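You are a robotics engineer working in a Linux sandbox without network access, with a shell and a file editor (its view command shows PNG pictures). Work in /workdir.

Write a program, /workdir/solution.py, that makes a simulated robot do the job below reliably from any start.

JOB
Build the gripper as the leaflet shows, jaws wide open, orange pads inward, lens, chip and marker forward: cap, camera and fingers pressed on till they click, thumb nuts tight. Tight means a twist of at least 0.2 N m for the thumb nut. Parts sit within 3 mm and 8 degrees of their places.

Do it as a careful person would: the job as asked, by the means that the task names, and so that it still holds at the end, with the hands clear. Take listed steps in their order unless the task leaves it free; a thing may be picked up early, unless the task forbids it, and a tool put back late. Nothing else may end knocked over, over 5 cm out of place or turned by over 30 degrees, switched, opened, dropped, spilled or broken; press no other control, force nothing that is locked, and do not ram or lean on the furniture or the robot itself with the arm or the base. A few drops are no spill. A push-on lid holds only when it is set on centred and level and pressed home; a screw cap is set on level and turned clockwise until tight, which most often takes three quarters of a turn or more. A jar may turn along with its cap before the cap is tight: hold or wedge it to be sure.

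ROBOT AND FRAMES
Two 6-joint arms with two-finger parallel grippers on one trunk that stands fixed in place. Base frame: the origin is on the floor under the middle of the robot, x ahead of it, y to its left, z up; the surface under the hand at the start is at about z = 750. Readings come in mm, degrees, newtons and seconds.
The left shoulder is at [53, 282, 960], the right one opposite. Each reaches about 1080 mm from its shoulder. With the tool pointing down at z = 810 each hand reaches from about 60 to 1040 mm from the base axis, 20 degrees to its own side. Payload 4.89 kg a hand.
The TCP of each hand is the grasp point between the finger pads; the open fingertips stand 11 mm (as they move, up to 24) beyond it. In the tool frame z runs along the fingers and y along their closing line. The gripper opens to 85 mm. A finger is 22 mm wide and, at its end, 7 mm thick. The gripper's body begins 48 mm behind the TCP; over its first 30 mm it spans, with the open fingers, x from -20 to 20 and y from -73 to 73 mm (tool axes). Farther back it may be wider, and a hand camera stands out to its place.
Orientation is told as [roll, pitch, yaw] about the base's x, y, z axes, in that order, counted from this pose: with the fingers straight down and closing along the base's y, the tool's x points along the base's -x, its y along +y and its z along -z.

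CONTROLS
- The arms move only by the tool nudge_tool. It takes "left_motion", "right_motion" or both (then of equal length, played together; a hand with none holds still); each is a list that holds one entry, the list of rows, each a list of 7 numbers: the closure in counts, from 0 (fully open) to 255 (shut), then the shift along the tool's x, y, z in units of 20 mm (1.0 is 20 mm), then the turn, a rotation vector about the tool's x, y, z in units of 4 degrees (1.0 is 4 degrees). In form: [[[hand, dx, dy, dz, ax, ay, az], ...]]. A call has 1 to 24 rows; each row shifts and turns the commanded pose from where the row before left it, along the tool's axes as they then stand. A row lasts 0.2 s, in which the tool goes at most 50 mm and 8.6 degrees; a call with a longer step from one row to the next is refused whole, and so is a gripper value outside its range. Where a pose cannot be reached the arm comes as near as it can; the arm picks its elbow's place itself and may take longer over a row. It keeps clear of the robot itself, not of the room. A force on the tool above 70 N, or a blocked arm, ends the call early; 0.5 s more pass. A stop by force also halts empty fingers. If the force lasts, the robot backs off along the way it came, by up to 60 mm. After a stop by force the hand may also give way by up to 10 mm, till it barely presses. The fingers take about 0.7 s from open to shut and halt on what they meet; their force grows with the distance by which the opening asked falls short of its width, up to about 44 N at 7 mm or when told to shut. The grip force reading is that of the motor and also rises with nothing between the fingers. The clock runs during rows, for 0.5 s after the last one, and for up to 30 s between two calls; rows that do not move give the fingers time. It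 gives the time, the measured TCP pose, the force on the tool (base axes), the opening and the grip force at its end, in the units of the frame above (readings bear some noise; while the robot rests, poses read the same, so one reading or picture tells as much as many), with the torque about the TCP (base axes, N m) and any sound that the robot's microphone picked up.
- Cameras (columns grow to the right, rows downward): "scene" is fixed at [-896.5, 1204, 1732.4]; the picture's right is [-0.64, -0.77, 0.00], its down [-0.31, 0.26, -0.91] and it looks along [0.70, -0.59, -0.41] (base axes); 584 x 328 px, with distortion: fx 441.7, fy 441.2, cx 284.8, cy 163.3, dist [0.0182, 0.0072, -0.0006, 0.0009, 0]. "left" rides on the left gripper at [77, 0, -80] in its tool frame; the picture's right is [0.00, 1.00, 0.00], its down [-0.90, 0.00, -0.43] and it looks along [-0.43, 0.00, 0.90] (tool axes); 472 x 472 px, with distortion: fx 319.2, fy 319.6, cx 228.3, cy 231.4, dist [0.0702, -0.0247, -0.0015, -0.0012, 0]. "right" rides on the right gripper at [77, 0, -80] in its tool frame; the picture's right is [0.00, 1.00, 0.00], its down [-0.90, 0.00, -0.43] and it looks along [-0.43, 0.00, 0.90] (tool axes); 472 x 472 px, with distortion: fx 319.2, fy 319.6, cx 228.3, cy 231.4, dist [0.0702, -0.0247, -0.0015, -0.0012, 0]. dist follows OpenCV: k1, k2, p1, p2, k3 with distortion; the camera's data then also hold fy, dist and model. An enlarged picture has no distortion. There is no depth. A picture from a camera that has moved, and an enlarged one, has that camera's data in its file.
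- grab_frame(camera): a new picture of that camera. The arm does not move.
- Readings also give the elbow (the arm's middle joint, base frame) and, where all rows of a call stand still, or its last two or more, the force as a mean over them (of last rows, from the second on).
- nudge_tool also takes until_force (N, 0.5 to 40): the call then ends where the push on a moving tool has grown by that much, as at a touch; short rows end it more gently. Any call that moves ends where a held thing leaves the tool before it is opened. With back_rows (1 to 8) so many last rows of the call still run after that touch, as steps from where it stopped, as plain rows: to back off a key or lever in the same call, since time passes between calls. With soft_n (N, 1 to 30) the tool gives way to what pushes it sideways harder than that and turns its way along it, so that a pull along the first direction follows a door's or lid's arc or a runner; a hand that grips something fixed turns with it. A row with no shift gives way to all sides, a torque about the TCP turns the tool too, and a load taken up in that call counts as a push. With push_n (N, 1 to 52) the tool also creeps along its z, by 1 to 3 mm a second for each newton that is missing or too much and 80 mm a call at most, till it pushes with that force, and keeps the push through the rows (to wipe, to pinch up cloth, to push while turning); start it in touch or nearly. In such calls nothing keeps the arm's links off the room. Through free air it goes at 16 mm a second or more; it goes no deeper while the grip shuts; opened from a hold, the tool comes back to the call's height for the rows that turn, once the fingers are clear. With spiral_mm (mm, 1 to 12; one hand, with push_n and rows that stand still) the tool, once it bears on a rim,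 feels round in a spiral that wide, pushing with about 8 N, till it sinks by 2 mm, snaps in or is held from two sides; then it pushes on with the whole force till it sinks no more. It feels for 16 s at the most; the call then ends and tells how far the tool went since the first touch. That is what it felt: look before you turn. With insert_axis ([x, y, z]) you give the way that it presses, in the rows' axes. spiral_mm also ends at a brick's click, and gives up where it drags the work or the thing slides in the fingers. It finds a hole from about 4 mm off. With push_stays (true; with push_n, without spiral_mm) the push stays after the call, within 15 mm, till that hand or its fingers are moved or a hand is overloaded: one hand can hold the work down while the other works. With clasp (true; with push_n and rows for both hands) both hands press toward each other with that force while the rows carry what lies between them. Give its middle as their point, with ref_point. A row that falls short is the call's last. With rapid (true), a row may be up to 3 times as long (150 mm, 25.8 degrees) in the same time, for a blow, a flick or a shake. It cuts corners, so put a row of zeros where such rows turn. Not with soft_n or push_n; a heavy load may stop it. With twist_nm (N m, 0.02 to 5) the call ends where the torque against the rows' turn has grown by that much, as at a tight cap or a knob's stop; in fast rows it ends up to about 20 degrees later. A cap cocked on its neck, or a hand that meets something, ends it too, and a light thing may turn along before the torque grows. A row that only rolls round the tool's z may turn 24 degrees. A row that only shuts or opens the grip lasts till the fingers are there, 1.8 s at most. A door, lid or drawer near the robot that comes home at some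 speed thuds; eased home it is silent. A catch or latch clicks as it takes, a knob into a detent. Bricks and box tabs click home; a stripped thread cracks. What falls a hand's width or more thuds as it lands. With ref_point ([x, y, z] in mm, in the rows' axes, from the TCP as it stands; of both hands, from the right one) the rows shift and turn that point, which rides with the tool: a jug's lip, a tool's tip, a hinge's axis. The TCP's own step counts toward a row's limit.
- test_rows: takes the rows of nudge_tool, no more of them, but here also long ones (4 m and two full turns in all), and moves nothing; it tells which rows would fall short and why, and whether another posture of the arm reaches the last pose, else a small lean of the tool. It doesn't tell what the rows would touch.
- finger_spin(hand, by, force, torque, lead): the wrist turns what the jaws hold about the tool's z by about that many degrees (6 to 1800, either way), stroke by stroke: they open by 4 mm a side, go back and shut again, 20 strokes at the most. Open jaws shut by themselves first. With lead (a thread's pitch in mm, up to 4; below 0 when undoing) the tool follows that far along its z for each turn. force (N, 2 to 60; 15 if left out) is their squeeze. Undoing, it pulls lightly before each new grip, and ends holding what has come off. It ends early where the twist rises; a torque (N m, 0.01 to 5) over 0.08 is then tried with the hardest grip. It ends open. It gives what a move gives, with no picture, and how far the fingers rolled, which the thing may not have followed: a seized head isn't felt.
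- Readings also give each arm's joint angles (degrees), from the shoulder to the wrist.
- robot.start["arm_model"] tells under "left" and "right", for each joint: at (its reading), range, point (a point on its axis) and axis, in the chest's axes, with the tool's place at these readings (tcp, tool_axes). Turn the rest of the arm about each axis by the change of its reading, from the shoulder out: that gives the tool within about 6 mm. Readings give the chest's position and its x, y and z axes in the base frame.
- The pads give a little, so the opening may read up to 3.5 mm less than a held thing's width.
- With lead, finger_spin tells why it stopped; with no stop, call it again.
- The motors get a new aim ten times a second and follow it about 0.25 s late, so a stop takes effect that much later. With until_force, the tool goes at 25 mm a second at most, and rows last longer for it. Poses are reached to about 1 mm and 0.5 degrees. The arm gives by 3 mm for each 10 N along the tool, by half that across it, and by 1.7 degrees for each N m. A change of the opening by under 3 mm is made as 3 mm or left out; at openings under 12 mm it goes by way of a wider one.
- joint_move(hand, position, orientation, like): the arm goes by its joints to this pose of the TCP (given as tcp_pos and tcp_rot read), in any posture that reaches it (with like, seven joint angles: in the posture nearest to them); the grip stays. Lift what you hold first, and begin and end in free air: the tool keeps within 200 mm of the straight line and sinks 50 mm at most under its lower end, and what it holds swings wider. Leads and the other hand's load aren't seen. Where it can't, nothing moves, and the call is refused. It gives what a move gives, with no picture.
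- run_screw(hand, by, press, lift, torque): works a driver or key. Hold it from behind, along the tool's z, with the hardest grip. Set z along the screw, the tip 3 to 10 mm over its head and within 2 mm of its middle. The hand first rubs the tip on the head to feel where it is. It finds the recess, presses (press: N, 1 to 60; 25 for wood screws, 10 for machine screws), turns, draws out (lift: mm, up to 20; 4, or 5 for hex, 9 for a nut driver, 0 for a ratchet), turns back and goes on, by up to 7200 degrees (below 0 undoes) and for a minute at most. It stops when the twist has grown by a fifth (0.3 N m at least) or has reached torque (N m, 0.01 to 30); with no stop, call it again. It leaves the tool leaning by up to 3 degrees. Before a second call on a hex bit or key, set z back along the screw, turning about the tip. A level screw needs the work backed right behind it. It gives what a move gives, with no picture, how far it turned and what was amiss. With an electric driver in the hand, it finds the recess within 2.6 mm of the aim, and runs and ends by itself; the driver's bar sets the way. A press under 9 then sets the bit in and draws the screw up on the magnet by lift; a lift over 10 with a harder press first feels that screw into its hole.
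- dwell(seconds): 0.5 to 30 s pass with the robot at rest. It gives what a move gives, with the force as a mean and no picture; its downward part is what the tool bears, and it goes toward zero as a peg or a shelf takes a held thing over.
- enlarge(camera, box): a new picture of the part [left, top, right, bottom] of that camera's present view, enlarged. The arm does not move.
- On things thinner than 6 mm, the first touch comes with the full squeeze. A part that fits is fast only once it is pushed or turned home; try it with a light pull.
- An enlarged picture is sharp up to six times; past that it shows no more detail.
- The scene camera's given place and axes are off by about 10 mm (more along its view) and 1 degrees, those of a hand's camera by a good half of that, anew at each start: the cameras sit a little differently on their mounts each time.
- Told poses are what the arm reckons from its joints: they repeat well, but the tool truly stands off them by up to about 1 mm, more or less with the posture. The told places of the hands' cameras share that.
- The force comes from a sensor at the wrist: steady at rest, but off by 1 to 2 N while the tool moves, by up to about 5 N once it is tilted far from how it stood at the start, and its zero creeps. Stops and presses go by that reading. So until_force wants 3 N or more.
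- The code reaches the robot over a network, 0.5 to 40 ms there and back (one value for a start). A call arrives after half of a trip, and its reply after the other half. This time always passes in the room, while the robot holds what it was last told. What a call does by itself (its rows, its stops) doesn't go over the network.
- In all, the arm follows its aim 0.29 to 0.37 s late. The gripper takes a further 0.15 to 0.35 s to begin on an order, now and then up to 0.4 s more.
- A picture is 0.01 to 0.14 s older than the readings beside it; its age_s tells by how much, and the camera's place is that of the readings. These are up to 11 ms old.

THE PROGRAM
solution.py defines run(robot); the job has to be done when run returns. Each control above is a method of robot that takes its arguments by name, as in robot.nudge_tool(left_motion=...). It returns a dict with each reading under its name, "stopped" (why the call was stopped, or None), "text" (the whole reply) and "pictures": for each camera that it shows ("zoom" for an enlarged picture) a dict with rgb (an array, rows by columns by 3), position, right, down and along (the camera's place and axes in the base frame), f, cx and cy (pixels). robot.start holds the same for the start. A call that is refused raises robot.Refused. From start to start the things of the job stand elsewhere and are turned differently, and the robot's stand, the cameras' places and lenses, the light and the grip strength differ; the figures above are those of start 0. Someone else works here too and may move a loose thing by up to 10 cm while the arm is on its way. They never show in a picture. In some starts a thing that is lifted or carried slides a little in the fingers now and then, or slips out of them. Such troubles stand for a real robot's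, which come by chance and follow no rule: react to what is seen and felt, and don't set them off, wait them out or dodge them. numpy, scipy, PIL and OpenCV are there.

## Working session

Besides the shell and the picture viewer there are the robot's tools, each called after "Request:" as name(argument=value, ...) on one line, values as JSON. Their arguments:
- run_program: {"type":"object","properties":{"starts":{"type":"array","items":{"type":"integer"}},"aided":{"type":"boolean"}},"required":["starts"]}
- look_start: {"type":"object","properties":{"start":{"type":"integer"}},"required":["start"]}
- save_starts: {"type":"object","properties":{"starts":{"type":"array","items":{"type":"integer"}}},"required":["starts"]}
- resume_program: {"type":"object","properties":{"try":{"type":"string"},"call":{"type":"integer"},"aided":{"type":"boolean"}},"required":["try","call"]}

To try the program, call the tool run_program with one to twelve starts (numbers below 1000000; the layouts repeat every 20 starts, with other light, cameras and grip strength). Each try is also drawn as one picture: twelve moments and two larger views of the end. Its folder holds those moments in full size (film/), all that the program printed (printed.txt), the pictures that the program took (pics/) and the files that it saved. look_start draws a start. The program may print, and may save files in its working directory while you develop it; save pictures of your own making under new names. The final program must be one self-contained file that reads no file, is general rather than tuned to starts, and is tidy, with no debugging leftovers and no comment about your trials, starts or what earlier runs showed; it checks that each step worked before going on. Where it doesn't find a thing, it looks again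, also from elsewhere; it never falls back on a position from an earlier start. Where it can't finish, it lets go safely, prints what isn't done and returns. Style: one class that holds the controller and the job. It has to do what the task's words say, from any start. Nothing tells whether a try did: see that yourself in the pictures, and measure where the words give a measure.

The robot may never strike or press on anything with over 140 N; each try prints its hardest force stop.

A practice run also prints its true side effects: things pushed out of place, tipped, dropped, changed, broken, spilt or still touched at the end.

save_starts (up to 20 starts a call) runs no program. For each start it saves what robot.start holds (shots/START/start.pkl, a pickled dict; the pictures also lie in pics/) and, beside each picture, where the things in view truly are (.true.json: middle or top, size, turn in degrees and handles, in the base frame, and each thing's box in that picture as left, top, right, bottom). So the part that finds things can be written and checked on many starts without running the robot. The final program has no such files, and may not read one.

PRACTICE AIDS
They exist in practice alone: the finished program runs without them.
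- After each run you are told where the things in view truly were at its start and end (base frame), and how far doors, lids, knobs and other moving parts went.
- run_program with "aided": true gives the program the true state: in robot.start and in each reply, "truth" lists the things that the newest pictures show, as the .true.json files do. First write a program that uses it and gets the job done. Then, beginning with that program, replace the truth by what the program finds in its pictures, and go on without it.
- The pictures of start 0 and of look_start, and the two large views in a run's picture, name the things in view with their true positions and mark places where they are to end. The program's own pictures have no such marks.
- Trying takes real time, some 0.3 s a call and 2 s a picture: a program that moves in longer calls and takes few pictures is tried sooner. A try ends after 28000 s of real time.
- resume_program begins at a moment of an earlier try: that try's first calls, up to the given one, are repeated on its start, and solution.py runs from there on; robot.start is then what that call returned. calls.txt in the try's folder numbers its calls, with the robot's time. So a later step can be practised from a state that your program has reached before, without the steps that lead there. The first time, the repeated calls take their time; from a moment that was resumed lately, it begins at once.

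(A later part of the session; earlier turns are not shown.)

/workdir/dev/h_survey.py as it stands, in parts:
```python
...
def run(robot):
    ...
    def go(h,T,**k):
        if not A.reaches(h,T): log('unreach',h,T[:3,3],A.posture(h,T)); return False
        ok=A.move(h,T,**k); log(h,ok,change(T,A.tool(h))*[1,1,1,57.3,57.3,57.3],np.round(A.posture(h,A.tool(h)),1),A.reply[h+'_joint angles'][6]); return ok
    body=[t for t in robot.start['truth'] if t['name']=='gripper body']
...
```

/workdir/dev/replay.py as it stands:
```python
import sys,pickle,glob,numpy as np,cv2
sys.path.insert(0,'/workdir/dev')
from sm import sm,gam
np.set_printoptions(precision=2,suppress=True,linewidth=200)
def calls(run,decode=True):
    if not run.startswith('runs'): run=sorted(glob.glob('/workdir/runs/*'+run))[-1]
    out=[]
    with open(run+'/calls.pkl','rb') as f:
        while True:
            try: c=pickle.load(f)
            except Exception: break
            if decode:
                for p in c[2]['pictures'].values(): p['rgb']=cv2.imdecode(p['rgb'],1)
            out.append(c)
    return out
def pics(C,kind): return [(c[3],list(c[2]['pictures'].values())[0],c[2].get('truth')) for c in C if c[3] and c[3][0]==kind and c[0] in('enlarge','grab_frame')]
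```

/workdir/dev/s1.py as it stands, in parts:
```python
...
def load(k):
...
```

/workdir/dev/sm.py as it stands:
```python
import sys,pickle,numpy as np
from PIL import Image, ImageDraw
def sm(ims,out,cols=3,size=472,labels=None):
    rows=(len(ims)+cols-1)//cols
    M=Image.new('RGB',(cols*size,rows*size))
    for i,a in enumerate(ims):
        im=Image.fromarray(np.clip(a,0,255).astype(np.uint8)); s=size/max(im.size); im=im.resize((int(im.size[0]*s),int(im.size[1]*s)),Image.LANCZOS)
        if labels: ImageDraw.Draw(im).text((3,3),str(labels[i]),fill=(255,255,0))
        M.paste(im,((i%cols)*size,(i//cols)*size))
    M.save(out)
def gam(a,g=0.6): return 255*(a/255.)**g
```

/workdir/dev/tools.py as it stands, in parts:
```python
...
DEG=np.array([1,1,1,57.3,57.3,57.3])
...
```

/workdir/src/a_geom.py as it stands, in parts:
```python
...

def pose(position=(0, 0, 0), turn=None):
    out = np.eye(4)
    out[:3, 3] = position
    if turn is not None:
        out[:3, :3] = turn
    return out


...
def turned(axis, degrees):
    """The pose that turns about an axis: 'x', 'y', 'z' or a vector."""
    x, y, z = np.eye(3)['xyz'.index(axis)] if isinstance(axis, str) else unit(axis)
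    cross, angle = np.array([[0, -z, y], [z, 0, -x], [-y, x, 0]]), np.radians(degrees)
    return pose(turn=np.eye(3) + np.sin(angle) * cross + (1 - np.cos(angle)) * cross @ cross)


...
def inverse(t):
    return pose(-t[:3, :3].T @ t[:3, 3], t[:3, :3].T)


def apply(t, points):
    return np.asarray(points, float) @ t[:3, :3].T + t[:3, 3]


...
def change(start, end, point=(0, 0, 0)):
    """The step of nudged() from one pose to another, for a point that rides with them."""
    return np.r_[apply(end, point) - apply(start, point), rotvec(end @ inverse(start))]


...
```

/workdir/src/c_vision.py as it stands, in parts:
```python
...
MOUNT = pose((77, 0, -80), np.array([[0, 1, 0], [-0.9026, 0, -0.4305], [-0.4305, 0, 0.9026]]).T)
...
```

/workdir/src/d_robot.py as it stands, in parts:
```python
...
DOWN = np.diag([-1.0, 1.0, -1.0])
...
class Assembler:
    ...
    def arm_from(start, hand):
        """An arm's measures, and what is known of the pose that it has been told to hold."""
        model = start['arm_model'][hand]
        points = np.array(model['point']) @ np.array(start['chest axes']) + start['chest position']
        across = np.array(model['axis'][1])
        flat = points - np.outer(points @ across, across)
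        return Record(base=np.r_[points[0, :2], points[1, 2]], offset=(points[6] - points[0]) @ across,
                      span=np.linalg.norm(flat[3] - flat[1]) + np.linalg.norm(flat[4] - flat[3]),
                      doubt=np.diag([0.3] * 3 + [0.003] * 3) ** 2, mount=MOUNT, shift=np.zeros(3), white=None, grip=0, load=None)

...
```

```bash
        self.see_load(hand, self.look(hand, apply(self.tool(hand) @ arm.load.place, arm.load.form.middle), arm.load.form.radius + 15))
        tool = nearest(arm.load.name, goal, put.tool @ arm.load.place) @ inverse(arm.load.place)
        self.move(hand, lifted(tool, 6), pace=10)
        self.move(hand, lifted(tool, -6), pace=2, until_force=3, rest=0)
        self.note('  put', change(tool, self.tool(hand)), self.reply['stopped'], self.reply[hand + '_ft_force'])
        self.loose.append(self.let_go(hand, put.opening))

    def see_carrier(self, views, todo, hiders):
        """Puts right the places of the body and of the part that carries a seat, from pictures."""
        first = self.built['body'] if todo is not PARKING else self.named('stand')[0]
        others = [thing for thing in self.things(first) if thing.name != 'mat'] + hiders
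        fit = refine(views, first.form, first.place, (1.5, 0.8, 0.4, 0.2), others, trust=(2, 2, 0.5, 0.15, 0.15, 0.5), play=0.05, limit=2500)
        self.note('  base', round(fit.score, 2), change(first.place, fit.place, (0, 0, 50)), views=views, items=[Record(form=first.form, place=fit.place)])
        moved = fit.place @ inverse(first.place)
        for thing in [first] if todo is PARKING else self.built.values():
            thing.place = moved @ thing.place
        carrier = self.built.get(todo.carrier, first)
        if carrier is not first:
            others = [thing for thing in self.things(carrier) if thing.name != 'mat'] + hiders
            fit = refine(views, carrier.form, carrier.place, (1, 0.6, 0.3, 0.2), others, trust=(1, 1, 0.1, 0.3, 0.3, 1.5), play=0.05, limit=1200)
            self.note('  carrier', round(fit.score, 2), change(carrier.place, fit.place), views=views, items=[Record(form=carrier.form, place=fit.place)])
            carrier.place = fit.place

    def line_up(self, hand, todo, height):
        """Brings the held part to a height straight over its seat; the tool's pose with the part in the seat."""
        arm = self.arms[hand]
        load = arm.load
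        for _ in range(3):
            held = Record(name=load.name, form=load.form, place=self.tool(hand) @ load.place)
            view = self.look(hand, (middle_of(held) + self.seat(todo)[:3, 3]) / 2, max(55, load.form.radius + 20))
            self.see_carrier([view], todo, [held])
            held = self.see_load(hand, view)
            seats = [nearest(load.name, seat, held.place) for seat in self.seats(todo)]
            seat = lifted(min(seats, key=lambda seat: gap(seat, held.place)[1]), -todo.early)
            correction = lifted(seat, height) @ inverse(held.place)
            off, turn = gap(held.place, lifted(seat, height))
            self.note('  correct', change(held.place, lifted(seat, height)))
            if off < 0.35 and turn < 0.4:
                break
            self.move(hand, correction @ arm.aim, pace=8)
            correction = np.eye(4)
        return lifted(correction @ arm.aim, -height)

    def insert(self, hand, todo, put):
        """Sets the held part into its seat."""
        arm = self.arms[hand]
        hover = todo.entry + 6
        start = lifted(put.tool, hover - todo.early)
        self.travel(hand, next((lifted(start, up) for up in range(10, 90, 10) if self.free(hand, lifted(start, up), 10)), lifted(start, 90)))
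        self.move(hand, start, pace=6, until_force=6)
        for attempt in range(4):
            home = self.line_up(hand, todo, hover)
            self.move(hand, lifted(home, todo.early or -2), pace=3, until_force=6, rest=0)
            left = self.tool(hand)[2, 3] - home[2, 3]
            self.note('  down', round(left, 2), self.reply['stopped'], self.reply[hand + '_ft_force'])
            if left > todo.early + 1.5 and todo.name != 'nut':
                axis = (-UP @ arm.aim[:3, :3]).tolist()
                self.play(hand, [arm.aim] * 3, push_n=10, spiral_mm=2.5, insert_axis=axis)
                left = self.tool(hand)[2, 3] - home[2, 3]
                self.note('  spiral', change(home, self.tool(hand)), self.reply['text'][:300])
            if todo.click and left < todo.entry - 3:
                self.play(hand, [arm.aim] * 10, push_n=35)
                self.note('  press', change(home, self.tool(hand)), self.reply['text'][:300])
                break
            if left < todo.early + 2 or todo.name == 'nut':
                break
            self.move(hand, lifted(home, hover), pace=6)
        else:
            raise RuntimeError('the %s does not go in' % todo.label)
        if todo.name == 'nut':
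            for _ in range(4):
                self.reply = self.robot.finger_spin(hand=hand, by=1800, force=15, torque=0.3, lead=1)
                self.track(hand, anew=True)
                self.note('  spin', change(home, self.tool(hand)), self.reply['text'][:500])
                if 'twist' in self.reply['text']:
                    break
        return self.let_go(hand, put.opening)

    def install(self, todo):
        for attempt in range(8):
            part, hand, views = self.locate(todo.name)
            plan = self.plan(hand, part, todo)
            self.note('plan', hand, plan.todo and plan.todo.label, 'cost', plan.grasp.cost, plan.pick.cost, plan.put.cost, 'tilt', tilt_of(plan.pick.tool), tilt_of(plan.put.tool), 'w', plan.grasp.width, plan.pick.opening)
            try:
                self.pick(hand, part, plan, views)
            except RuntimeError as trouble:
                self.note('TROUBLE', trouble)
                continue
            if not plan.todo:
                self.put_down(hand, plan.put)
                continue
            part = self.insert(hand, plan.todo, plan.put)
            if plan.todo is PARKING:
                self.loose.append(part)
                continue
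            part.place = nearest(part.name, self.seat(todo), part.place)
            self.built[todo.label] = part
            self.check(hand, todo)
            return

    def check(self, hand, todo):
        part = self.built[todo.label]
        views = self.close_views(hand, middle_of(part), max(55, part.form.radius + 20))
        self.see_carrier(views, todo, [])
        fit = appraised(views, part.name, part.place, (2, 1.2, 0.6, 0.3, 0.2), [t for t in self.things(part) if t.name != 'mat'], trust=(3, 4), play=0.1, limit=1000)
        seat = nearest(part.name, self.seat(todo), fit.place)
        body = self.built['body'].place
        self.note('CHECK', todo.label, round(fit.merit, 2), change(inverse(body) @ seat, inverse(body) @ fit.place), views=views, items=[fit])
        part.place = fit.place
E
sed -i 's/^from functools import lru_cache/from collections import Counter\nfrom functools import lru_cache/' src/a_geom.py
cat > dev/rec.py <<'E'
import pickle, time, traceback, os
class Rec:
    """records all replies for offline replay"""
    def __init__(s,robot):
        s._r=robot; s.start=robot.start; s.Refused=robot.Refused; s.f=open('calls.pkl','wb'); s.n=0; s.tag=None; s.truth=robot.start.get('truth'); s._put('start',{},robot.start); s.clock=0
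    def _put(s,name,kw,r):
        r=dict(r); pics={}
        for k,p in (r.get('pictures') or {}).items():
            p=dict(p); p['rgb']=cv2.imencode('.png',p['rgb'])[1]; pics[k]=p
        r['pictures']=pics; pickle.dump((name,kw,r,s.tag),s.f); s.f.flush()
    def __getattr__(s,name):
        def f(**kw):
            r=getattr(s._r,name)(**kw); s.n+=1; s._put(name,kw,r); s.clock=r.get('clock',s.clock)
            if r.get('truth') is not None: s.truth=r['truth']
            if r.get('stopped') and 'until_force' not in kw: log('   STOP',name,r['stopped'])
            return r
        return f
LOG=open('log.txt','w'); NOTES=open('notes.pkl','wb')
np.set_printoptions(precision=2,suppress=True,linewidth=200)
def log(*a): print(*a,file=LOG,flush=True)
def fmt(x):
    if isinstance(x,np.ndarray) and x.shape==(6,): return str(x*[1,1,1,57.3,57.3,57.3]).replace('  ',' ')
    if isinstance(x,(float,np.floating)): return '%.2f'%x
    if isinstance(x,list): return '['+' '.join(map(fmt,x))+']'
    return str(x).replace('\n',' | ')
NN=[0]
def note(self,*a,views=None,items=None):
    tag=''
    if views:
        NN[0]+=1; tag='#%d'%NN[0]
        pickle.dump((NN[0],fmt(a[0]),[dict(n=v.n,pose=v.pose,tool=v.tool,white=v.white,jaws=[j.place for j in v.hiders]) for v in views],
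             [(next((n for n in list(HOLDS)+['body','stand','mat'] if kind(n).form is i.form),None),i.place) for i in items],
             [(t.name,t.place) for t in self.things() if t.name in HOLDS or t.name in('body','stand')]),NOTES); NOTES.flush()
    log('%d/%.0f'%(self.robot.n,self.robot.clock),*map(fmt,a),tag)
Assembler.note=note
_look=Assembler.look
def look(self,*a,**k):
    v=_look(self,*a,**k); v.n=self.robot.n; return v
Assembler.look=look
E
cat > dev/h_steps.py <<'E'
ONLY=None
def run(robot):
    R=Rec(robot); A=Assembler(R)
    try:
        A.prepare(0)
        for t in A.things(): log('  ',t.name,fmt(getattr(t,'merit',0.)),middle_of(t).round(),fmt(angle(t.place[:3,2],UP)),t.form.corners.max(0).round() if t.name=='leaflet' else '')
        for todo in STEPS:
            if ONLY and todo.name not in ONLY: continue
            log('=====',todo.label,R.n,R.clock,'cpu %.0f'%time.process_time())
            A.install(todo)
    except Exception:
        log(traceback.format_exc()[-900:])
    print('done',R.clock)
E
sed -i 's/^ONLY=None/ONLY=("motor","roller","pinion")/' dev/h_steps.py; python3 dev/build.py rec h_steps && python3 - <<'E'
import sys; sys.path.insert(0,'dev')
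from sol import *
import time
print(len(hand_points(30)[0]))
t=time.time(); g=grasps('finger'); print(len(g),time.time()-t)
E
```

```text
2401
1728 0.02591681480407715
```

Request:
run_program(starts=[100,101,107])

```text
start 100: the program ran to its end; ended at 271 s after 190 calls; force stops 0; side effects: none; picture: runs/013_start100/film.png
truly, at the start (base frame, mm): gripper body middle [601.0, -92.0, 789.0], turned -150.0 degrees; gear motor middle [534.0, 244.0, 780.0], turned 178.0 degrees; pinion gear middle [527.0, 175.0, 764.0], turned -8.0 degrees; gear rack middle [619.0, 338.0, 771.0], turned -121.0 degrees; guide roller middle [688.0, 312.0, 764.0], turned 37.0 degrees; cover strip middle [520.0, -342.0, 762.0], turned 129.0 degrees; rubber fingertip middle [694.0, -539.0, 761.0], turned -173.0 degrees; gear rack middle [655.0, 97.0, 774.0], turned -2.0 degrees; guide roller middle [699.0, 236.0, 764.0], turned -94.0 degrees; cover strip middle [640.0, -357.0, 763.0], turned -90.0 degrees; rubber fingertip middle [708.0, -424.0, 774.0], turned 92.0 degrees; marker tile middle [680.0, -460.0, 785.0], turned -90.0 degrees; driver card middle [738.0, -460.0, 785.0], turned -90.0 degrees; shaft cap middle [783.0, 303.0, 757.0], turned 153.0 degrees; thumb nut middle [583.0, 148.0, 765.0], turned -106.0 degrees; gripper finger middle [735.0, -280.0, 769.0], turned 41.0 degrees
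truly, at the end (base frame, mm): gripper body middle [601.0, -92.0, 789.0], turned -150.0 degrees; gear motor middle [600.0, -89.0, 794.0], turned 120.0 degrees; pinion gear middle [600.0, -90.0, 802.0], turned -60.0 degrees; gear rack middle [619.0, 338.0, 771.0], turned -121.0 degrees; guide roller middle [619.0, -122.0, 802.0], turned 36.0 degrees; cover strip middle [520.0, -342.0, 762.0], turned 129.0 degrees; rubber fingertip middle [694.0, -539.0, 761.0], turned -173.0 degrees; gear rack middle [655.0, 98.0, 774.0], turned -2.0 degrees; guide roller middle [582.0, -58.0, 802.0], turned -83.0 degrees; cover strip middle [640.0, -357.0, 763.0], turned -90.0 degrees; rubber fingertip middle [708.0, -424.0, 774.0], turned 92.0 degrees; marker tile middle [680.0, -460.0, 785.0], turned -90.0 degrees; driver card middle [738.0, -460.0, 785.0], turned -90.0 degrees; shaft cap middle [783.0, 303.0, 757.0], turned 153.0 degrees; thumb nut middle [583.0, 148.0, 765.0], turned -106.0 degrees; gripper finger middle [735.0, -280.0, 769.0], turned 41.0 degrees
done 271.1

start 101: the program ran to its end; ended at 444 s after 268 calls; force stops 0; side effects: none; picture: runs/013_start101/film.png
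truly, at the start (base frame, mm): gripper body middle [584.0, 59.0, 789.0], turned -141.0 degrees; gear motor middle [476.0, 474.0, 772.0], turned -75.0 degrees; pinion gear middle [540.0, 386.0, 764.0], turned -97.0 degrees; gear rack middle [593.0, 382.0, 774.0], turned -89.0 degrees; guide roller middle [659.0, 470.0, 756.0], turned -83.0 degrees; cover strip middle [518.0, -192.0, 763.0], turned -90.0 degrees; rubber fingertip middle [488.0, -331.0, 774.0], turned -14.0 degrees; gear rack middle [596.0, 260.0, 774.0], turned -89.0 degrees; guide roller middle [535.0, 296.0, 764.0], turned 106.0 degrees; cover strip middle [576.0, -192.0, 763.0], turned -90.0 degrees; rubber fingertip middle [591.0, -339.0, 774.0], turned -35.0 degrees; marker tile middle [630.0, -310.0, 785.0], turned -90.0 degrees; driver card middle [688.0, -310.0, 785.0], turned -90.0 degrees; shaft cap middle [469.0, 420.0, 765.0], turned -23.0 degrees; thumb nut middle [684.0, 395.0, 765.0], turned 127.0 degrees; gripper finger middle [463.0, -120.0, 765.0], turned -27.0 degrees
truly, at the end (base frame, mm): gripper body middle [584.0, 59.0, 789.0], turned -141.0 degrees; gear motor middle [582.0, 61.0, 794.0], turned -140.0 degrees; pinion gear middle [582.0, 61.0, 802.0], turned -140.0 degrees; gear rack middle [593.0, 382.0, 774.0], turned -89.0 degrees; cover strip middle [518.0, -192.0, 763.0], turned -90.0 degrees; rubber fingertip middle [488.0, -331.0, 774.0], turned -14.0 degrees; gear rack middle [596.0, 260.0, 774.0], turned -89.0 degrees; guide roller middle [559.0, 89.0, 802.0], turned 116.0 degrees; cover strip middle [576.0, -192.0, 763.0], turned -90.0 degrees; rubber fingertip middle [591.0, -339.0, 774.0], turned -35.0 degrees; marker tile middle [630.0, -310.0, 785.0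], turned -90.0 degrees; driver card middle [688.0, -310.0, 785.0], turned -90.0 degrees; shaft cap middle [469.0, 420.0, 765.0], turned -23.0 degrees; thumb nut middle [684.0, 395.0, 765.0], turned 127.0 degrees; gripper finger middle [463.0, -120.0, 765.0], turned -27.0 degrees; thumb nut middle [689.0, 210.0, 765.0], turned -146.0 degrees
done 443.9

start 107: the program ran to its end; ended at 306 s after 191 calls; force stops 0; side effects: none; picture: runs/013_start107/film.png
truly, at the start (base frame, mm): gripper body middle [669.0, -22.0, 789.0], turned -24.0 degrees; gear motor middle [597.0, 427.0, 777.0], turned -146.0 degrees; pinion gear middle [524.0, 362.0, 763.0], turned -78.0 degrees; gear rack middle [653.0, 348.0, 774.0], turned -94.0 degrees; guide roller middle [610.0, 360.0, 764.0], turned 126.0 degrees; cover strip middle [515.0, -280.0, 761.0], turned -120.0 degrees; rubber fingertip middle [668.0, -217.0, 774.0], turned 34.0 degrees; gear rack middle [662.0, 163.0, 774.0], turned 130.0 degrees; guide roller middle [727.0, 305.0, 764.0], turned 27.0 degrees; cover strip middle [626.0, -242.0, 763.0], turned -90.0 degrees; rubber fingertip middle [633.0, -382.0, 774.0], turned -104.0 degrees; marker tile middle [680.0, -360.0, 785.0], turned -90.0 degrees; driver card middle [738.0, -360.0, 785.0], turned -90.0 degrees; shaft cap middle [511.0, 156.0, 760.0], turned -11.0 degrees; thumb nut middle [742.0, 239.0, 765.0], turned -100.0 degrees; gripper finger middle [792.0, -244.0, 761.0], turned 174.0 degrees
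truly, at the end (base frame, mm): gripper body middle [669.0, -22.0, 789.0], turned -24.0 degrees; gear motor middle [668.0, -25.0, 794.0], turned 66.0 degrees; pinion gear middle [668.0, -25.0, 802.0], turned -24.0 degrees; gear rack middle [653.0, 348.0, 774.0], turned -94.0 degrees; guide roller middle [683.0, 9.0, 802.0], turned 87.0 degrees; cover strip middle [515.0, -280.0, 761.0], turned -120.0 degrees; rubber fingertip middle [668.0, -217.0, 774.0], turned 34.0 degrees; gear rack middle [662.0, 163.0, 774.0], turned 130.0 degrees; guide roller middle [653.0, -58.0, 802.0], turned 11.0 degrees; cover strip middle [626.0, -242.0, 763.0], turned -90.0 degrees; rubber fingertip middle [633.0, -382.0, 774.0], turned -104.0 degrees; marker tile middle [680.0, -360.0, 785.0], turned -90.0 degrees; driver card middle [738.0, -360.0, 785.0], turned -90.0 degrees; shaft cap middle [511.0, 156.0, 760.0], turned -11.0 degrees; thumb nut middle [742.0, 239.0, 765.0], turned -100.0 degrees; gripper finger middle [792.0, -244.0, 761.0], turned 174.0 degrees
done 306.3
```

```bash
cd /workdir; cat runs/013_start100/log.txt | cut -c1-220; grep -v "^   [a-z]" runs/013_start101/log.txt | cut -c1-200 | grep -E "plan|inspect|TROU|CHECK|====|STOP|down|spiral|put"
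```

```text
   leaflet 0.00 [946. -22. 818.] 29.50 [120. 211. 154.]
   mat 0.56 [644. 196. 754.] 0.04 
   mat 0.54 [ 650. -390.  754.] 0.02 
   stand 0.24 [868. -18. 761.] 0.00 
   cover 0.81 [ 640. -357.  763.] 0.59 
   cover 0.70 [ 520. -342.  762.] 9.82 
   camera 0.62 [ 778. -331.  762.] 75.28 
   rack 0.58 [655.  98. 774.] 1.74 
   rack 0.55 [619. 338. 771.] 8.17 
   finger 0.53 [ 717. -374.  768.] 89.64 
   finger 0.52 [ 734. -280.  768.] 89.40 
   cap 0.69 [784. 304. 757.] 2.27 
   nut 0.64 [584. 149. 766.] 1.55 
   motor 0.47 [535. 245. 782.] 2.01 
   roller 0.62 [699. 236. 764.] 3.55 
   pinion 0.51 [527. 175. 763.] 4.32 
   tip 0.46 [ 708. -423.  775.] 0.45 
   tip 0.36 [ 694. -539.  761.] 89.91 
   roller 0.45 [688. 313. 764.] 8.76 
   card 0.29 [ 739. -459.  785.] 0.41 
   nut 0.28 [522.  76. 758.] 9.23 
   body 0.50 [602. -92. 789.] 0.08 
===== motor 66 82.9 cpu 35
75/122 inspect motor [0.54 0.31 0.27 0.54] [534.86 244.94 757.97] 0.97 floor -0.41 #1
75/122 plan left motor cost 0.00 0.00 2.62 tilt 0.00 0.08 w 42 53 
77/126 pregrasp 0.68 [ 0.31 -0.15 -2.06 -0.26 1.03 0.14] #2
81/132   grip 42.00 42 41.00 [0.40 0.80 0.20] 
85/138   base 0.73 [ 0.33 0.26 0.24 -0.01 0.01 -0.04] #3
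85/138   load 0.61 [-0.39 0.24 -0.5  0.15 0.28 0.19] #4
85/138   correct [-0.31 0.81 0.18 -0.33 -0.34 0.04] 
87/140   base 0.76 [-0.27 0.2  0.12 -0.  0.01 0.01] #5
87/140   load 0.57 [ 0.08 0.07 -0.13 0.08 0.02 -0.02] #6
87/140   correct [ 0.16 0.13 -0.26 0.06 -0.11 0.03] 
88/143   down -1.24 None [1.10 -2.90 0.50] 
96/151   base 0.74 [ 0.1 -0.16 0.11 -0.06 0.03 0.02] #7
96/151 CHECK motor 0.62 [-0.31 0.47 -0.16 0.87 0.32 0.19] #8
===== front roller 96 150.9 cpu 38
103/158 inspect roller [0.55 0.54 0.35 0.56] [698.95 235.96 758.66] 0.42 floor 0.60 #9
103/158 plan left front roller cost 1.44 0.00 0.04 tilt 0.00 0.02 w 15.70 26.70 
105/163 pregrasp 0.57 [ 0.09 -0.01 0.19 0.66 0.39 -0.02] #10
109/168   grip 15.60 15.70 28.20 [-0.40 0.90 0.70] 
113/174   base 0.73 [-0.61 -0.18 0.1  0.01 -0.04 -0.02] #11
113/174   load 0.60 [ 0.75 0.35 0.01 0.05 -0.95 0.02] #12
113/174   correct [ 0.18 -0.4 -0.32 0.05 0.94 -0. ] 
115/175   base 0.72 [ 0.08 -0.11 -0.07 -0.01 -0.03 -0.01] #13
115/175   load 0.58 [ 0.07 0.05 -0.18 0.19 0.16 -0. ] #14
115/175   correct [ 0.35 -0.52 -0.22 0.16 0.02 0. ] 
117/176   base 0.73 [ 0.07 0.04 0.12 -0.  -0.03 -0.01] #15
117/176   load 0.59 [ 0.12 0.01 -0.11 0.04 -0.38 0.01] #16
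117/176   correct [-0.09 0.27 0.63 0.22 0.41 0. ] 
119/181   down 0.60 stopped in row 14 (left hand): the force on the tool changed by as much as was asked; the commanded pose now lies on the row's line, as far along as the tool got [-0.70 -0.20 1.20] 
127/189   base 0.73 [ 0.17 0.06 0.09 -0.02 -0.04 0.01] #17
127/189 CHECK front roller 0.70 [-0.19 -0.11 -0.04 -0.27 -0.02 -0. ] #18
===== rear roller 127 188.9 cpu 42
134/197 inspect roller [0.61 0.61 0.64 0.65] [687.7  311.89 758.75] 0.98 floor 0.61 #19
134/197 plan left rear roller cost 1.44 0.00 0.05 tilt 0.00 0.15 w 15.70 26.70 
136/205 pregrasp 0.64 [ 0.04 -0.27 0.07 -0.11 0.3 -0.05] #20
140/211   grip 15.20 15.70 27.90 [-0.50 1.00 0.40] 
144/217   base 0.71 [-0.09 0.16 -0.34 0.04 -0.01 -0.04] #21
144/217   load 0.50 [ 0.52 0.43 -0.07 0.21 1.14 0.02] #22
144/217   correct [ 0.03 -0.03 -0.29 0.2 -1.16 0. ] 
146/218   base 0.73 [ 0.01 0.1 -0.08 0.04 -0.01 0.01] #23
146/218   load 0.57 [ 0.09 -0.02 -0.1  0.05 -0.15 0.01] #24
146/218   correct [ 0.23 -0.13 -0.46 0.04 0.08 0. ] 
148/219   base 0.73 [ 0.04 -0.02 -0.05 0.04 -0.01 0.02] #25
148/219   load 0.55 [ 0.04 0.02 -0.09 0.05 0.3  0.01] #26
148/219   correct [ 0.21 -0.15 -0.7  0.13 -0.24 0. ] 
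150/223   down 20.28 stopped in row 9 (left hand): the force on the tool changed by as much as was asked; the commanded pose now lies on the row's line, as far along as the tool got [0.10 0.20 1.10] 
   STOP nudge_tool stopped in row 3 (left hand): it sank and bears again, or is held from two sides; the commanded pose is now the measured one
151/227   spiral [-0.13 0.58 1.08 -0.54 0.14 -0. ] clock: 227.4 | left_tcp_pos: [618.4, -121.1, 825.3] | left_tcp_rot: [-0.2, -1.3, 0.0] | left_ft_force: [-0.8, -0.3, 1.7] | left_mean force: [-1.04, 0.61, 6.06] | left_mo
159/235   base 0.73 [-0.  -0.08 0.33 -0.01 0.  0.08] #27
159/235 CHECK rear roller 0.70 [-0.28 0.03 0.13 -0.16 -0.21 0. ] #28
===== pinion 159 235.4 cpu 50
166/242 inspect pinion [0.66 0.61 0.61 0.66] [526.98 174.65 758.24] 0.29 floor 0.16 #29
166/242 plan left pinion cost 0.64 0.02 0.65 tilt 0.00 1.02 w 33.70 44.70 
168/245 pregrasp 0.68 [-0.01 0.08 -0.01 -0.09 0.41 0.04] #30
172/252   grip 34.00 33.70 41.30 [-0.30 0.50 0.80] 
176/257   base 0.73 [ 0.17 0.2  0.03 -0.01 0.01 -0.02] #31
176/257   carrier 0.66 [-0.05 -0.02 -0.02 -0.05 0.06 -0.27] #32
176/257   load 0.56 [ 0.3  0.31 0.12 0.14 -0.48 0.2 ] #33
176/257   correct [ 0.12 -0.32 0.14 0.42 0.19 -0.11] 
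178/259   base 0.74 [ 0.01 -0.03 -0.14 -0.01 0.02 0. ] #34
178/259   carrier 0.66 [ 0.07 -0.01 -0.02 -0.04 0.05 -0.04] #35
178/259   load 0.55 [-0.07 0.  0.1  0.03 0.21 -0.01] #36
178/259   correct [ 0.1 -0.51 0.47 -0.47 0.2 -0.15] 
180/260   base 0.74 [-0.07 -0.01 -0.04 -0.  0.01 -0.03] #37
180/260   carrier 0.65 [-0.08 -0.05 -0.02 -0.07 0.05 -0.04] #38
180/260   load 0.57 [ 0.03 0.02 -0.  0.06 -0.18 0.05] #39
180/260   correct [-0.42 0.87 -0.58 0.44 0.15 -0.02] 
182/264   down -0.43 None [-0.40 0.60 3.20] 
190/271   base 0.72 [ 0.18 -0.04 0.24 -0.01 0.03 0.03] #40
190/271   carrier 0.62 [ 0.26 -0.19 0.02 -0.3 -0.18 -0.02] #41
190/271 CHECK pinion 0.61 [ 0.25 -0.47 -0.04 -1.29 -0.02 0.09] #42
===== motor 66 84.2 cpu 33
75/120 inspect motor [0.57 0.57 0.29 0.57] [476.78 475.44 749.89] 0.79 floor -0.48 #1
75/120 plan left motor cost 0.00 0.08 2.63 tilt 0.00 0.24 w 42 53 
91/143   down -1.29 None [-0.20 0.40 1.30] 
99/151 CHECK motor 0.61 [0.28 1.17 0.04 2.02 0.04 0.04] #10
===== front roller 99 151.0 cpu 36
106/158 inspect roller [0.54 0.50 0.35 0.54] [536.1  296.57 758.18] 3.79 floor -0.34 #11
106/158 plan left front roller cost 1.44 0.01 0.04 tilt 3.79 0.25 w 15.70 26.70 
122/180   down 19.05 stopped in row 9 (left hand): the force on the tool changed by as much as was asked; the commanded pose now lies on the row's line, as far along as the tool got [0.50 -0.10 -0.10]
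   STOP nudge_tool stopped in row 3 (left hand): it sank and bears again, or is held from two sides; the commanded pose is now the measured one
123/192   spiral [ 1.51 0.55 -3.75 0.21 -0.08 -0.75] clock: 192.3 | left_tcp_pos: [558.1, 88.8, 821.0] | left_tcp_rot: [-0.6, -4.4, 8.3] | left_ft_force: [0.1, 0.0, 1.7] | left_mean force: [-0.44, 0.6
131/200 CHECK front roller 0.69 [ 0.04 -0.27 0.18 -0.17 -0.13 0. ] #20
===== rear roller 131 200.1 cpu 40
139/212 inspect roller [0.33 0.32 0.33 0.37] [ 474.06 -563.2   767.59] 68.36 floor 10.32 #21
139/212 plan right None cost 0.64 1.80 0.14 tilt 53.36 15.00 w 15.70 26.70 
145/232 TROUBLE the fingers met something on their way to the roller 
152/240 inspect roller [0.29 0.34 0.27 0.40] [ 474.07 -562.27  770.06] 82.62 floor 12.30 #23
152/240 plan right None cost 1.44 1.75 0.57 tilt 52.62 30.00 w 15.70 26.70 
158/255 TROUBLE the fingers met something on their way to the roller 
165/263 inspect roller [0.30 0.30 0.30 0.34] [ 474.06 -559.91  770.8 ] 84.61 floor 13.02 #25
165/263 plan right None cost 1.44 1.89 0.57 tilt 54.61 30.00 w 15.70 26.70 
171/278 TROUBLE the fingers met something on their way to the roller 
178/286 inspect roller [0.32 0.30 0.32 0.36] [ 474.37 -557.74  771.49] 82.45 floor 13.73 #27
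178/286 plan right None cost 1.44 1.74 0.57 tilt 52.45 30.00 w 15.70 26.70 
184/305 TROUBLE the fingers met something on their way to the roller 
191/313 inspect roller [0.30 0.31 0.25 0.37] [ 474.6  -555.4   771.21] 82.95 floor 13.44 #29
191/313 plan right None cost 1.44 1.78 0.57 tilt 52.95 30.00 w 15.70 26.70 
197/332 TROUBLE the fingers met something on their way to the roller 
204/340 inspect roller [0.29 0.32 0.24 0.34] [ 474.77 -553.59  771.3 ] 86.09 floor 13.49 #31
204/340 plan right None cost 1.44 1.99 0.57 tilt 56.09 30.00 w 15.70 26.70 
210/358 TROUBLE the fingers met something on their way to the roller 
217/365 inspect roller [0.31 0.30 0.31 0.35] [ 475.05 -551.82  771.32] 86.63 floor 13.51 #33
217/365 plan right None cost 1.44 2.03 0.57 tilt 56.63 30.00 w 15.70 26.70 
223/380 TROUBLE the fingers met something on their way to the roller 
230/388 inspect roller [0.34 0.33 0.34 0.18] [ 461.08 -547.9   761.61] 83.62 floor 3.83 #35
230/388 plan right None cost 1.44 1.82 0.57 tilt 53.62 30.00 w 15.70 26.70 
236/403 TROUBLE the fingers met something on their way to the roller 
===== pinion 236 402.6 cpu 109
244/414 inspect pinion [0.64 0.61 0.59 0.64] [540.11 386.71 758.58] 0.79 floor 0.34 #37
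244/414 plan left pinion cost 1.44 0.00 0.01 tilt 0.00 2.06 w 33.70 44.70 
260/436   down -0.34 None [-0.50 -0.20 3.60] 
268/444 CHECK pinion 0.62 [-0.27 -0.48 -0.32 -1.81 0.09 0.4 ] #50
```

```bash
cd /workdir && cat > dev/fr.py <<'E'
from tools import *
C=calls(sys.argv[1],False); st=C[0][2]; h='left'
m=st['arm_model'][h]; print(m['at'])
def tool(r): return pose(r[h+'_tcp_pos'],Rotation.from_euler('xyz',r[h+'_tcp_rot'],degrees=True).as_matrix()@DOWN)
def fk(q):
    T=np.eye(4); J=[]
    for a,p,qq,q0 in zip(m['axis'],m['point'],q,m['at']):
        J.append((apply(T,p),T[:3,:3]@a)); T=T@pose(p)@turned(a,qq-q0)@pose(-np.array(p))
    tcp=apply(T,m['tcp']); return np.array([np.r_[np.cross(a,tcp-p),a] for p,a in J]).T
def ptool(d):
    u,_,vt=np.linalg.svd(np.array([d['right'],d['down'],d['along']]).T); return pose(d['position'],u@vt)@inverse(MOUNT)
cmd=None; last=None; q0=None; E=[]
for i,(n,kw,r,_) in enumerate(C):
    if n=='nudge_tool' and h+'_motion' in kw and cmd is not None:
        for row in kw[h+'_motion'][0]: cmd=cmd@pose(np.array(row[1:4])*20,Rotation.from_rotvec(np.radians(np.array(row[4:])*4)).as_matrix())
        if r['stopped']: cmd=None; print('--')
    if n=='nudge_tool': q=np.array(r[h+'_joint angles'])
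    if n=='enlarge' and i>int(sys.argv[2]):
        T=ptool(r['pictures']['zoom'])
        if cmd is None: cmd=T
        J=fk(q)[:,[0,1,3,4,5,6]]; e=change(cmd,T); dq=np.degrees(np.linalg.solve(J,e))
        mv=np.degrees(np.linalg.solve(J,change(last,cmd))) if last is not None else 0*dq
        print(i,'err',(e*DEG).round(2),'joint',(dq*100).round().astype(int),'moved',mv.round(2)); last=cmd
    if i>int(sys.argv[3]): break
E
python3 dev/fr.py 013_start100 68 150
```

```text
[6.08, 15.23, 0.0, 82.49, 97.74, 89.99, 6.08]
71 err [ 0.  0.  0. -0.  0. -0.] joint [0 0 0 0 0 0] moved [-0. -0.  0.  0. -0. -0.]
73 err [-0.11  0.31 -0.15  0.04  0.02  0.03] joint [-1  0  2 -1  4  2] moved [10.85  5.11 -7.32 -2.24 -0.04 10.85]
75 err [-0.22  0.68 -0.53 -0.17 -0.15 -0.  ] joint [-20  -8  23  30 -17 -20] moved [-17.25 -18.57  19.28   0.71  -0.04 -17.25]
77 err [ 0.18  0.22 -0.56 -0.11 -0.13 -0.03] joint [ -7   3  13  31  -9 -11] moved [  4.89  14.35  -9.2    5.07  -0.16 -36.94]
85 err [ 0.36 -0.28  0.36 -0.04 -0.03  0.1 ] joint [ 0  1 -7 -1 -1 10] moved [ 19.18  34.02 -62.75 -28.73  -0.08 -38.97]
87 err [-0.04 -0.3   0.62 -0.08  0.01  0.06] joint [ 0 -4 -1 -2 -7  5] moved [-0.08 -0.32  0.71  0.85 -0.1  -0.04]
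92 err [-0.26 -0.08  1.39 -0.33 -0.31  0.1 ] joint [ -1 -33  51  62 -10   8] moved [  2.05   5.41 -20.38 -15.42   0.03   1.97]
94 err [-0.06  0.58  0.94 -0.1  -0.13  0.05] joint [ -3 -18  20  19   1   2] moved [  3.96 -10.76  17.99   7.22  -0.01   3.96]
96 err [-0.15  0.56  1.31 -0.12 -0.07  0.05] joint [ -6 -19  17   9  -7  -1] moved [-10.38   8.28 -14.5   -6.21   0.02 -10.38]
99 err [ 0.15  0.43  0.34  0.11 -0.02 -0.05] joint [ 0 -1 -4 -4 11 -5] moved [-20.94   4.07  -2.18   1.91   0.05  19.06]
101 err [ 0.14  0.03  0.02 -0.12  0.01 -0.11] joint [ -5   0   1   1 -12 -16] moved [ 6.16 -7.75 12.7   4.96 -0.02  6.16]
103 err [ 0.14  0.04 -0.03 -0.19  0.09 -0.11] joint [ -7   4  -8 -15 -19 -19] moved [-13.08   3.4   -5.7   -2.3    0.02 -13.08]
105 err [ 0.74 -0.24  0.21 -0.08  0.09 -0.02] joint [ -1   9 -22 -22  -8  -4] moved [ 6.74  4.28 -0.45  3.83 -0.04 15.82]
113 err [ 0.14 -0.02  1.25 -0.16 -0.11 -0.26] joint [ -3 -14   9  12  -8 -29] moved [ 25.73  11.34 -24.86 -13.46   0.08  36.69]
115 err [-0.13  0.33  1.21 -0.14 -0.31 -0.24] joint [  0 -25  32  42   5 -24] moved [-0.15  0.38 -0.84 -1.3  -0.45 -0.15]
117 err [ 0.17  0.14  0.58 -0.31 -0.37 -0.26] joint [ -4 -23  44  69  -7 -31] moved [ 0.07  0.14 -0.24 -0.19  0.12  0.07]
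--
123 err [ 0.  0.  0.  0. -0. -0.] joint [0 0 0 0 0 0] moved [ -1.79   3.46 -13.2   -8.82   0.38  -1.65]
125 err [-0.49 -0.62 -0.56  0.07 -0.06  0.06] joint [ 9  5  0  6  9 15] moved [ 8.26  1.52 -2.61 -1.06 -0.04  8.2 ]
127 err [-0.36 -0.18  0.04  0.08 -0.05  0.13] joint [ 7 -1  2  1 10 19] moved [-12.99 -12.12  18.71   6.67  -0.09 -13.05]
130 err [-0.68  0.39  0.62 -0.11 -0.33 -0.2 ] joint [ -9 -26  43  50 -14 -29] moved [-25.35  18.62 -25.07  -6.45  -0.1   -5.41]
132 err [-0.61  0.18  0.54 -0.08 -0.38 -0.21] joint [ -3 -25  45  58  -5 -24] moved [ 9.01 -1.19  2.    0.77  0.06  9.  ]
134 err [-0.75 -0.01  0.55 -0.14 -0.43 -0.2 ] joint [-10 -28  45  57 -21 -30] moved [-15.71  -7.35  11.17   3.72  -0.05 -15.71]
136 err [-0.36 -0.03  0.55  0.1  -0.12 -0.01] joint [  4 -11  14  15  10   3] moved [  6.24   8.82  -7.98   0.83  -0.05 -12.05]
144 err [-0.22 -0.4  -0.29  0.09 -0.14  0.01] joint [ 8  2  3 11 15 10] moved [ 29.77  32.71 -65.18 -32.36   0.06  28.03]
146 err [-0.32 -0.17 -0.01  0.14 -0.08  0.01] joint [ 7  1 -2 -3 16  8] moved [ 0.28 -0.3   0.85  1.38  0.83  0.27]
148 err [-0.49 -0.05  0.53  0.09 -0.14  0.01] joint [ 7 -9 10  7 16  8] moved [-0.01  0.1  -0.14 -0.12 -0.01 -0.01]
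--
```

```bash
cd /workdir && cat > dev/ld9.py <<'E'
from replay import *
def shots(run):
    out=[]
    with open(run,'rb') as f:
        S=pickle.load(f)
    return S
if __name__=='__main__':
    for k in (1,2,4,7):
        S=shots(f'runs/009_start{k}/shots.pkl'); print(k,len(S),type(S[0]),[ (s[0] if isinstance(s,(tuple,list)) else s.get('tag')) for s in S][::3])
    print(S[0].keys() if isinstance(S[0],dict) else [type(x) for x in S[0]])
E
python3 dev/ld9.py
```

```text
1 120 <class 'dict'> ['wide', 'motor', 'wide', 'motor', 'wide', 'motor', 'pinion', 'pinion', 'wide', 'rack', 'wide', 'rack', 'wide', 'rack', 'roller', 'roller', 'cap', 'cap', 'cap', 'nut', 'nut', 'nut', 'wide', 'cover', 'wide', 'cover', 'wide', 'tip', 'tip', 'tip', 'wide', 'finger', 'wide', 'finger', 'wide', 'tile', 'tile', 'tile', 'card', 'card']
2 60 <class 'dict'> ['roller', 'roller', 'roller', 'rack', 'wide', 'rack', 'wide', 'rack', 'wide', 'motor', 'wide', 'motor', 'wide', 'motor', 'tip', 'tip', 'wide', 'finger', 'wide', 'finger']
4 30 <class 'dict'> ['wide', 'camera', 'wide', 'camera', 'wide', 'camera', 'tip', 'tip', 'nut', 'nut']
7 32 <class 'dict'> ['cap', 'cap', 'cap', 'pinion', 'pinion', 'pinion', 'wide', 'cover', 'wide', 'cover', 'wide']
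dict_keys(['position', 'right', 'down', 'along', 'f', 'cx', 'cy', 'age_s', 'rgb', 'tag', 'hand', 'truth', 'read'])
```

```bash
cd /workdir && cat > dev/v3.py <<'E'
from ld9 import *
S=shots('runs/009_start1/shots.pkl'); ims=[]
for t in ('tile','card','tip','nut'):
    L=[s for s in S if s['tag']==t]; print(t,len(L)); ims+=[gam(s['rgb'],.65) for s in L[::max(1,len(L)//4)][:4]]
sm(ims,'pics/a.png',4,380)
E
python3 dev/v3.py
```

```text
tile 8
card 8
tip 8
nut 8
```

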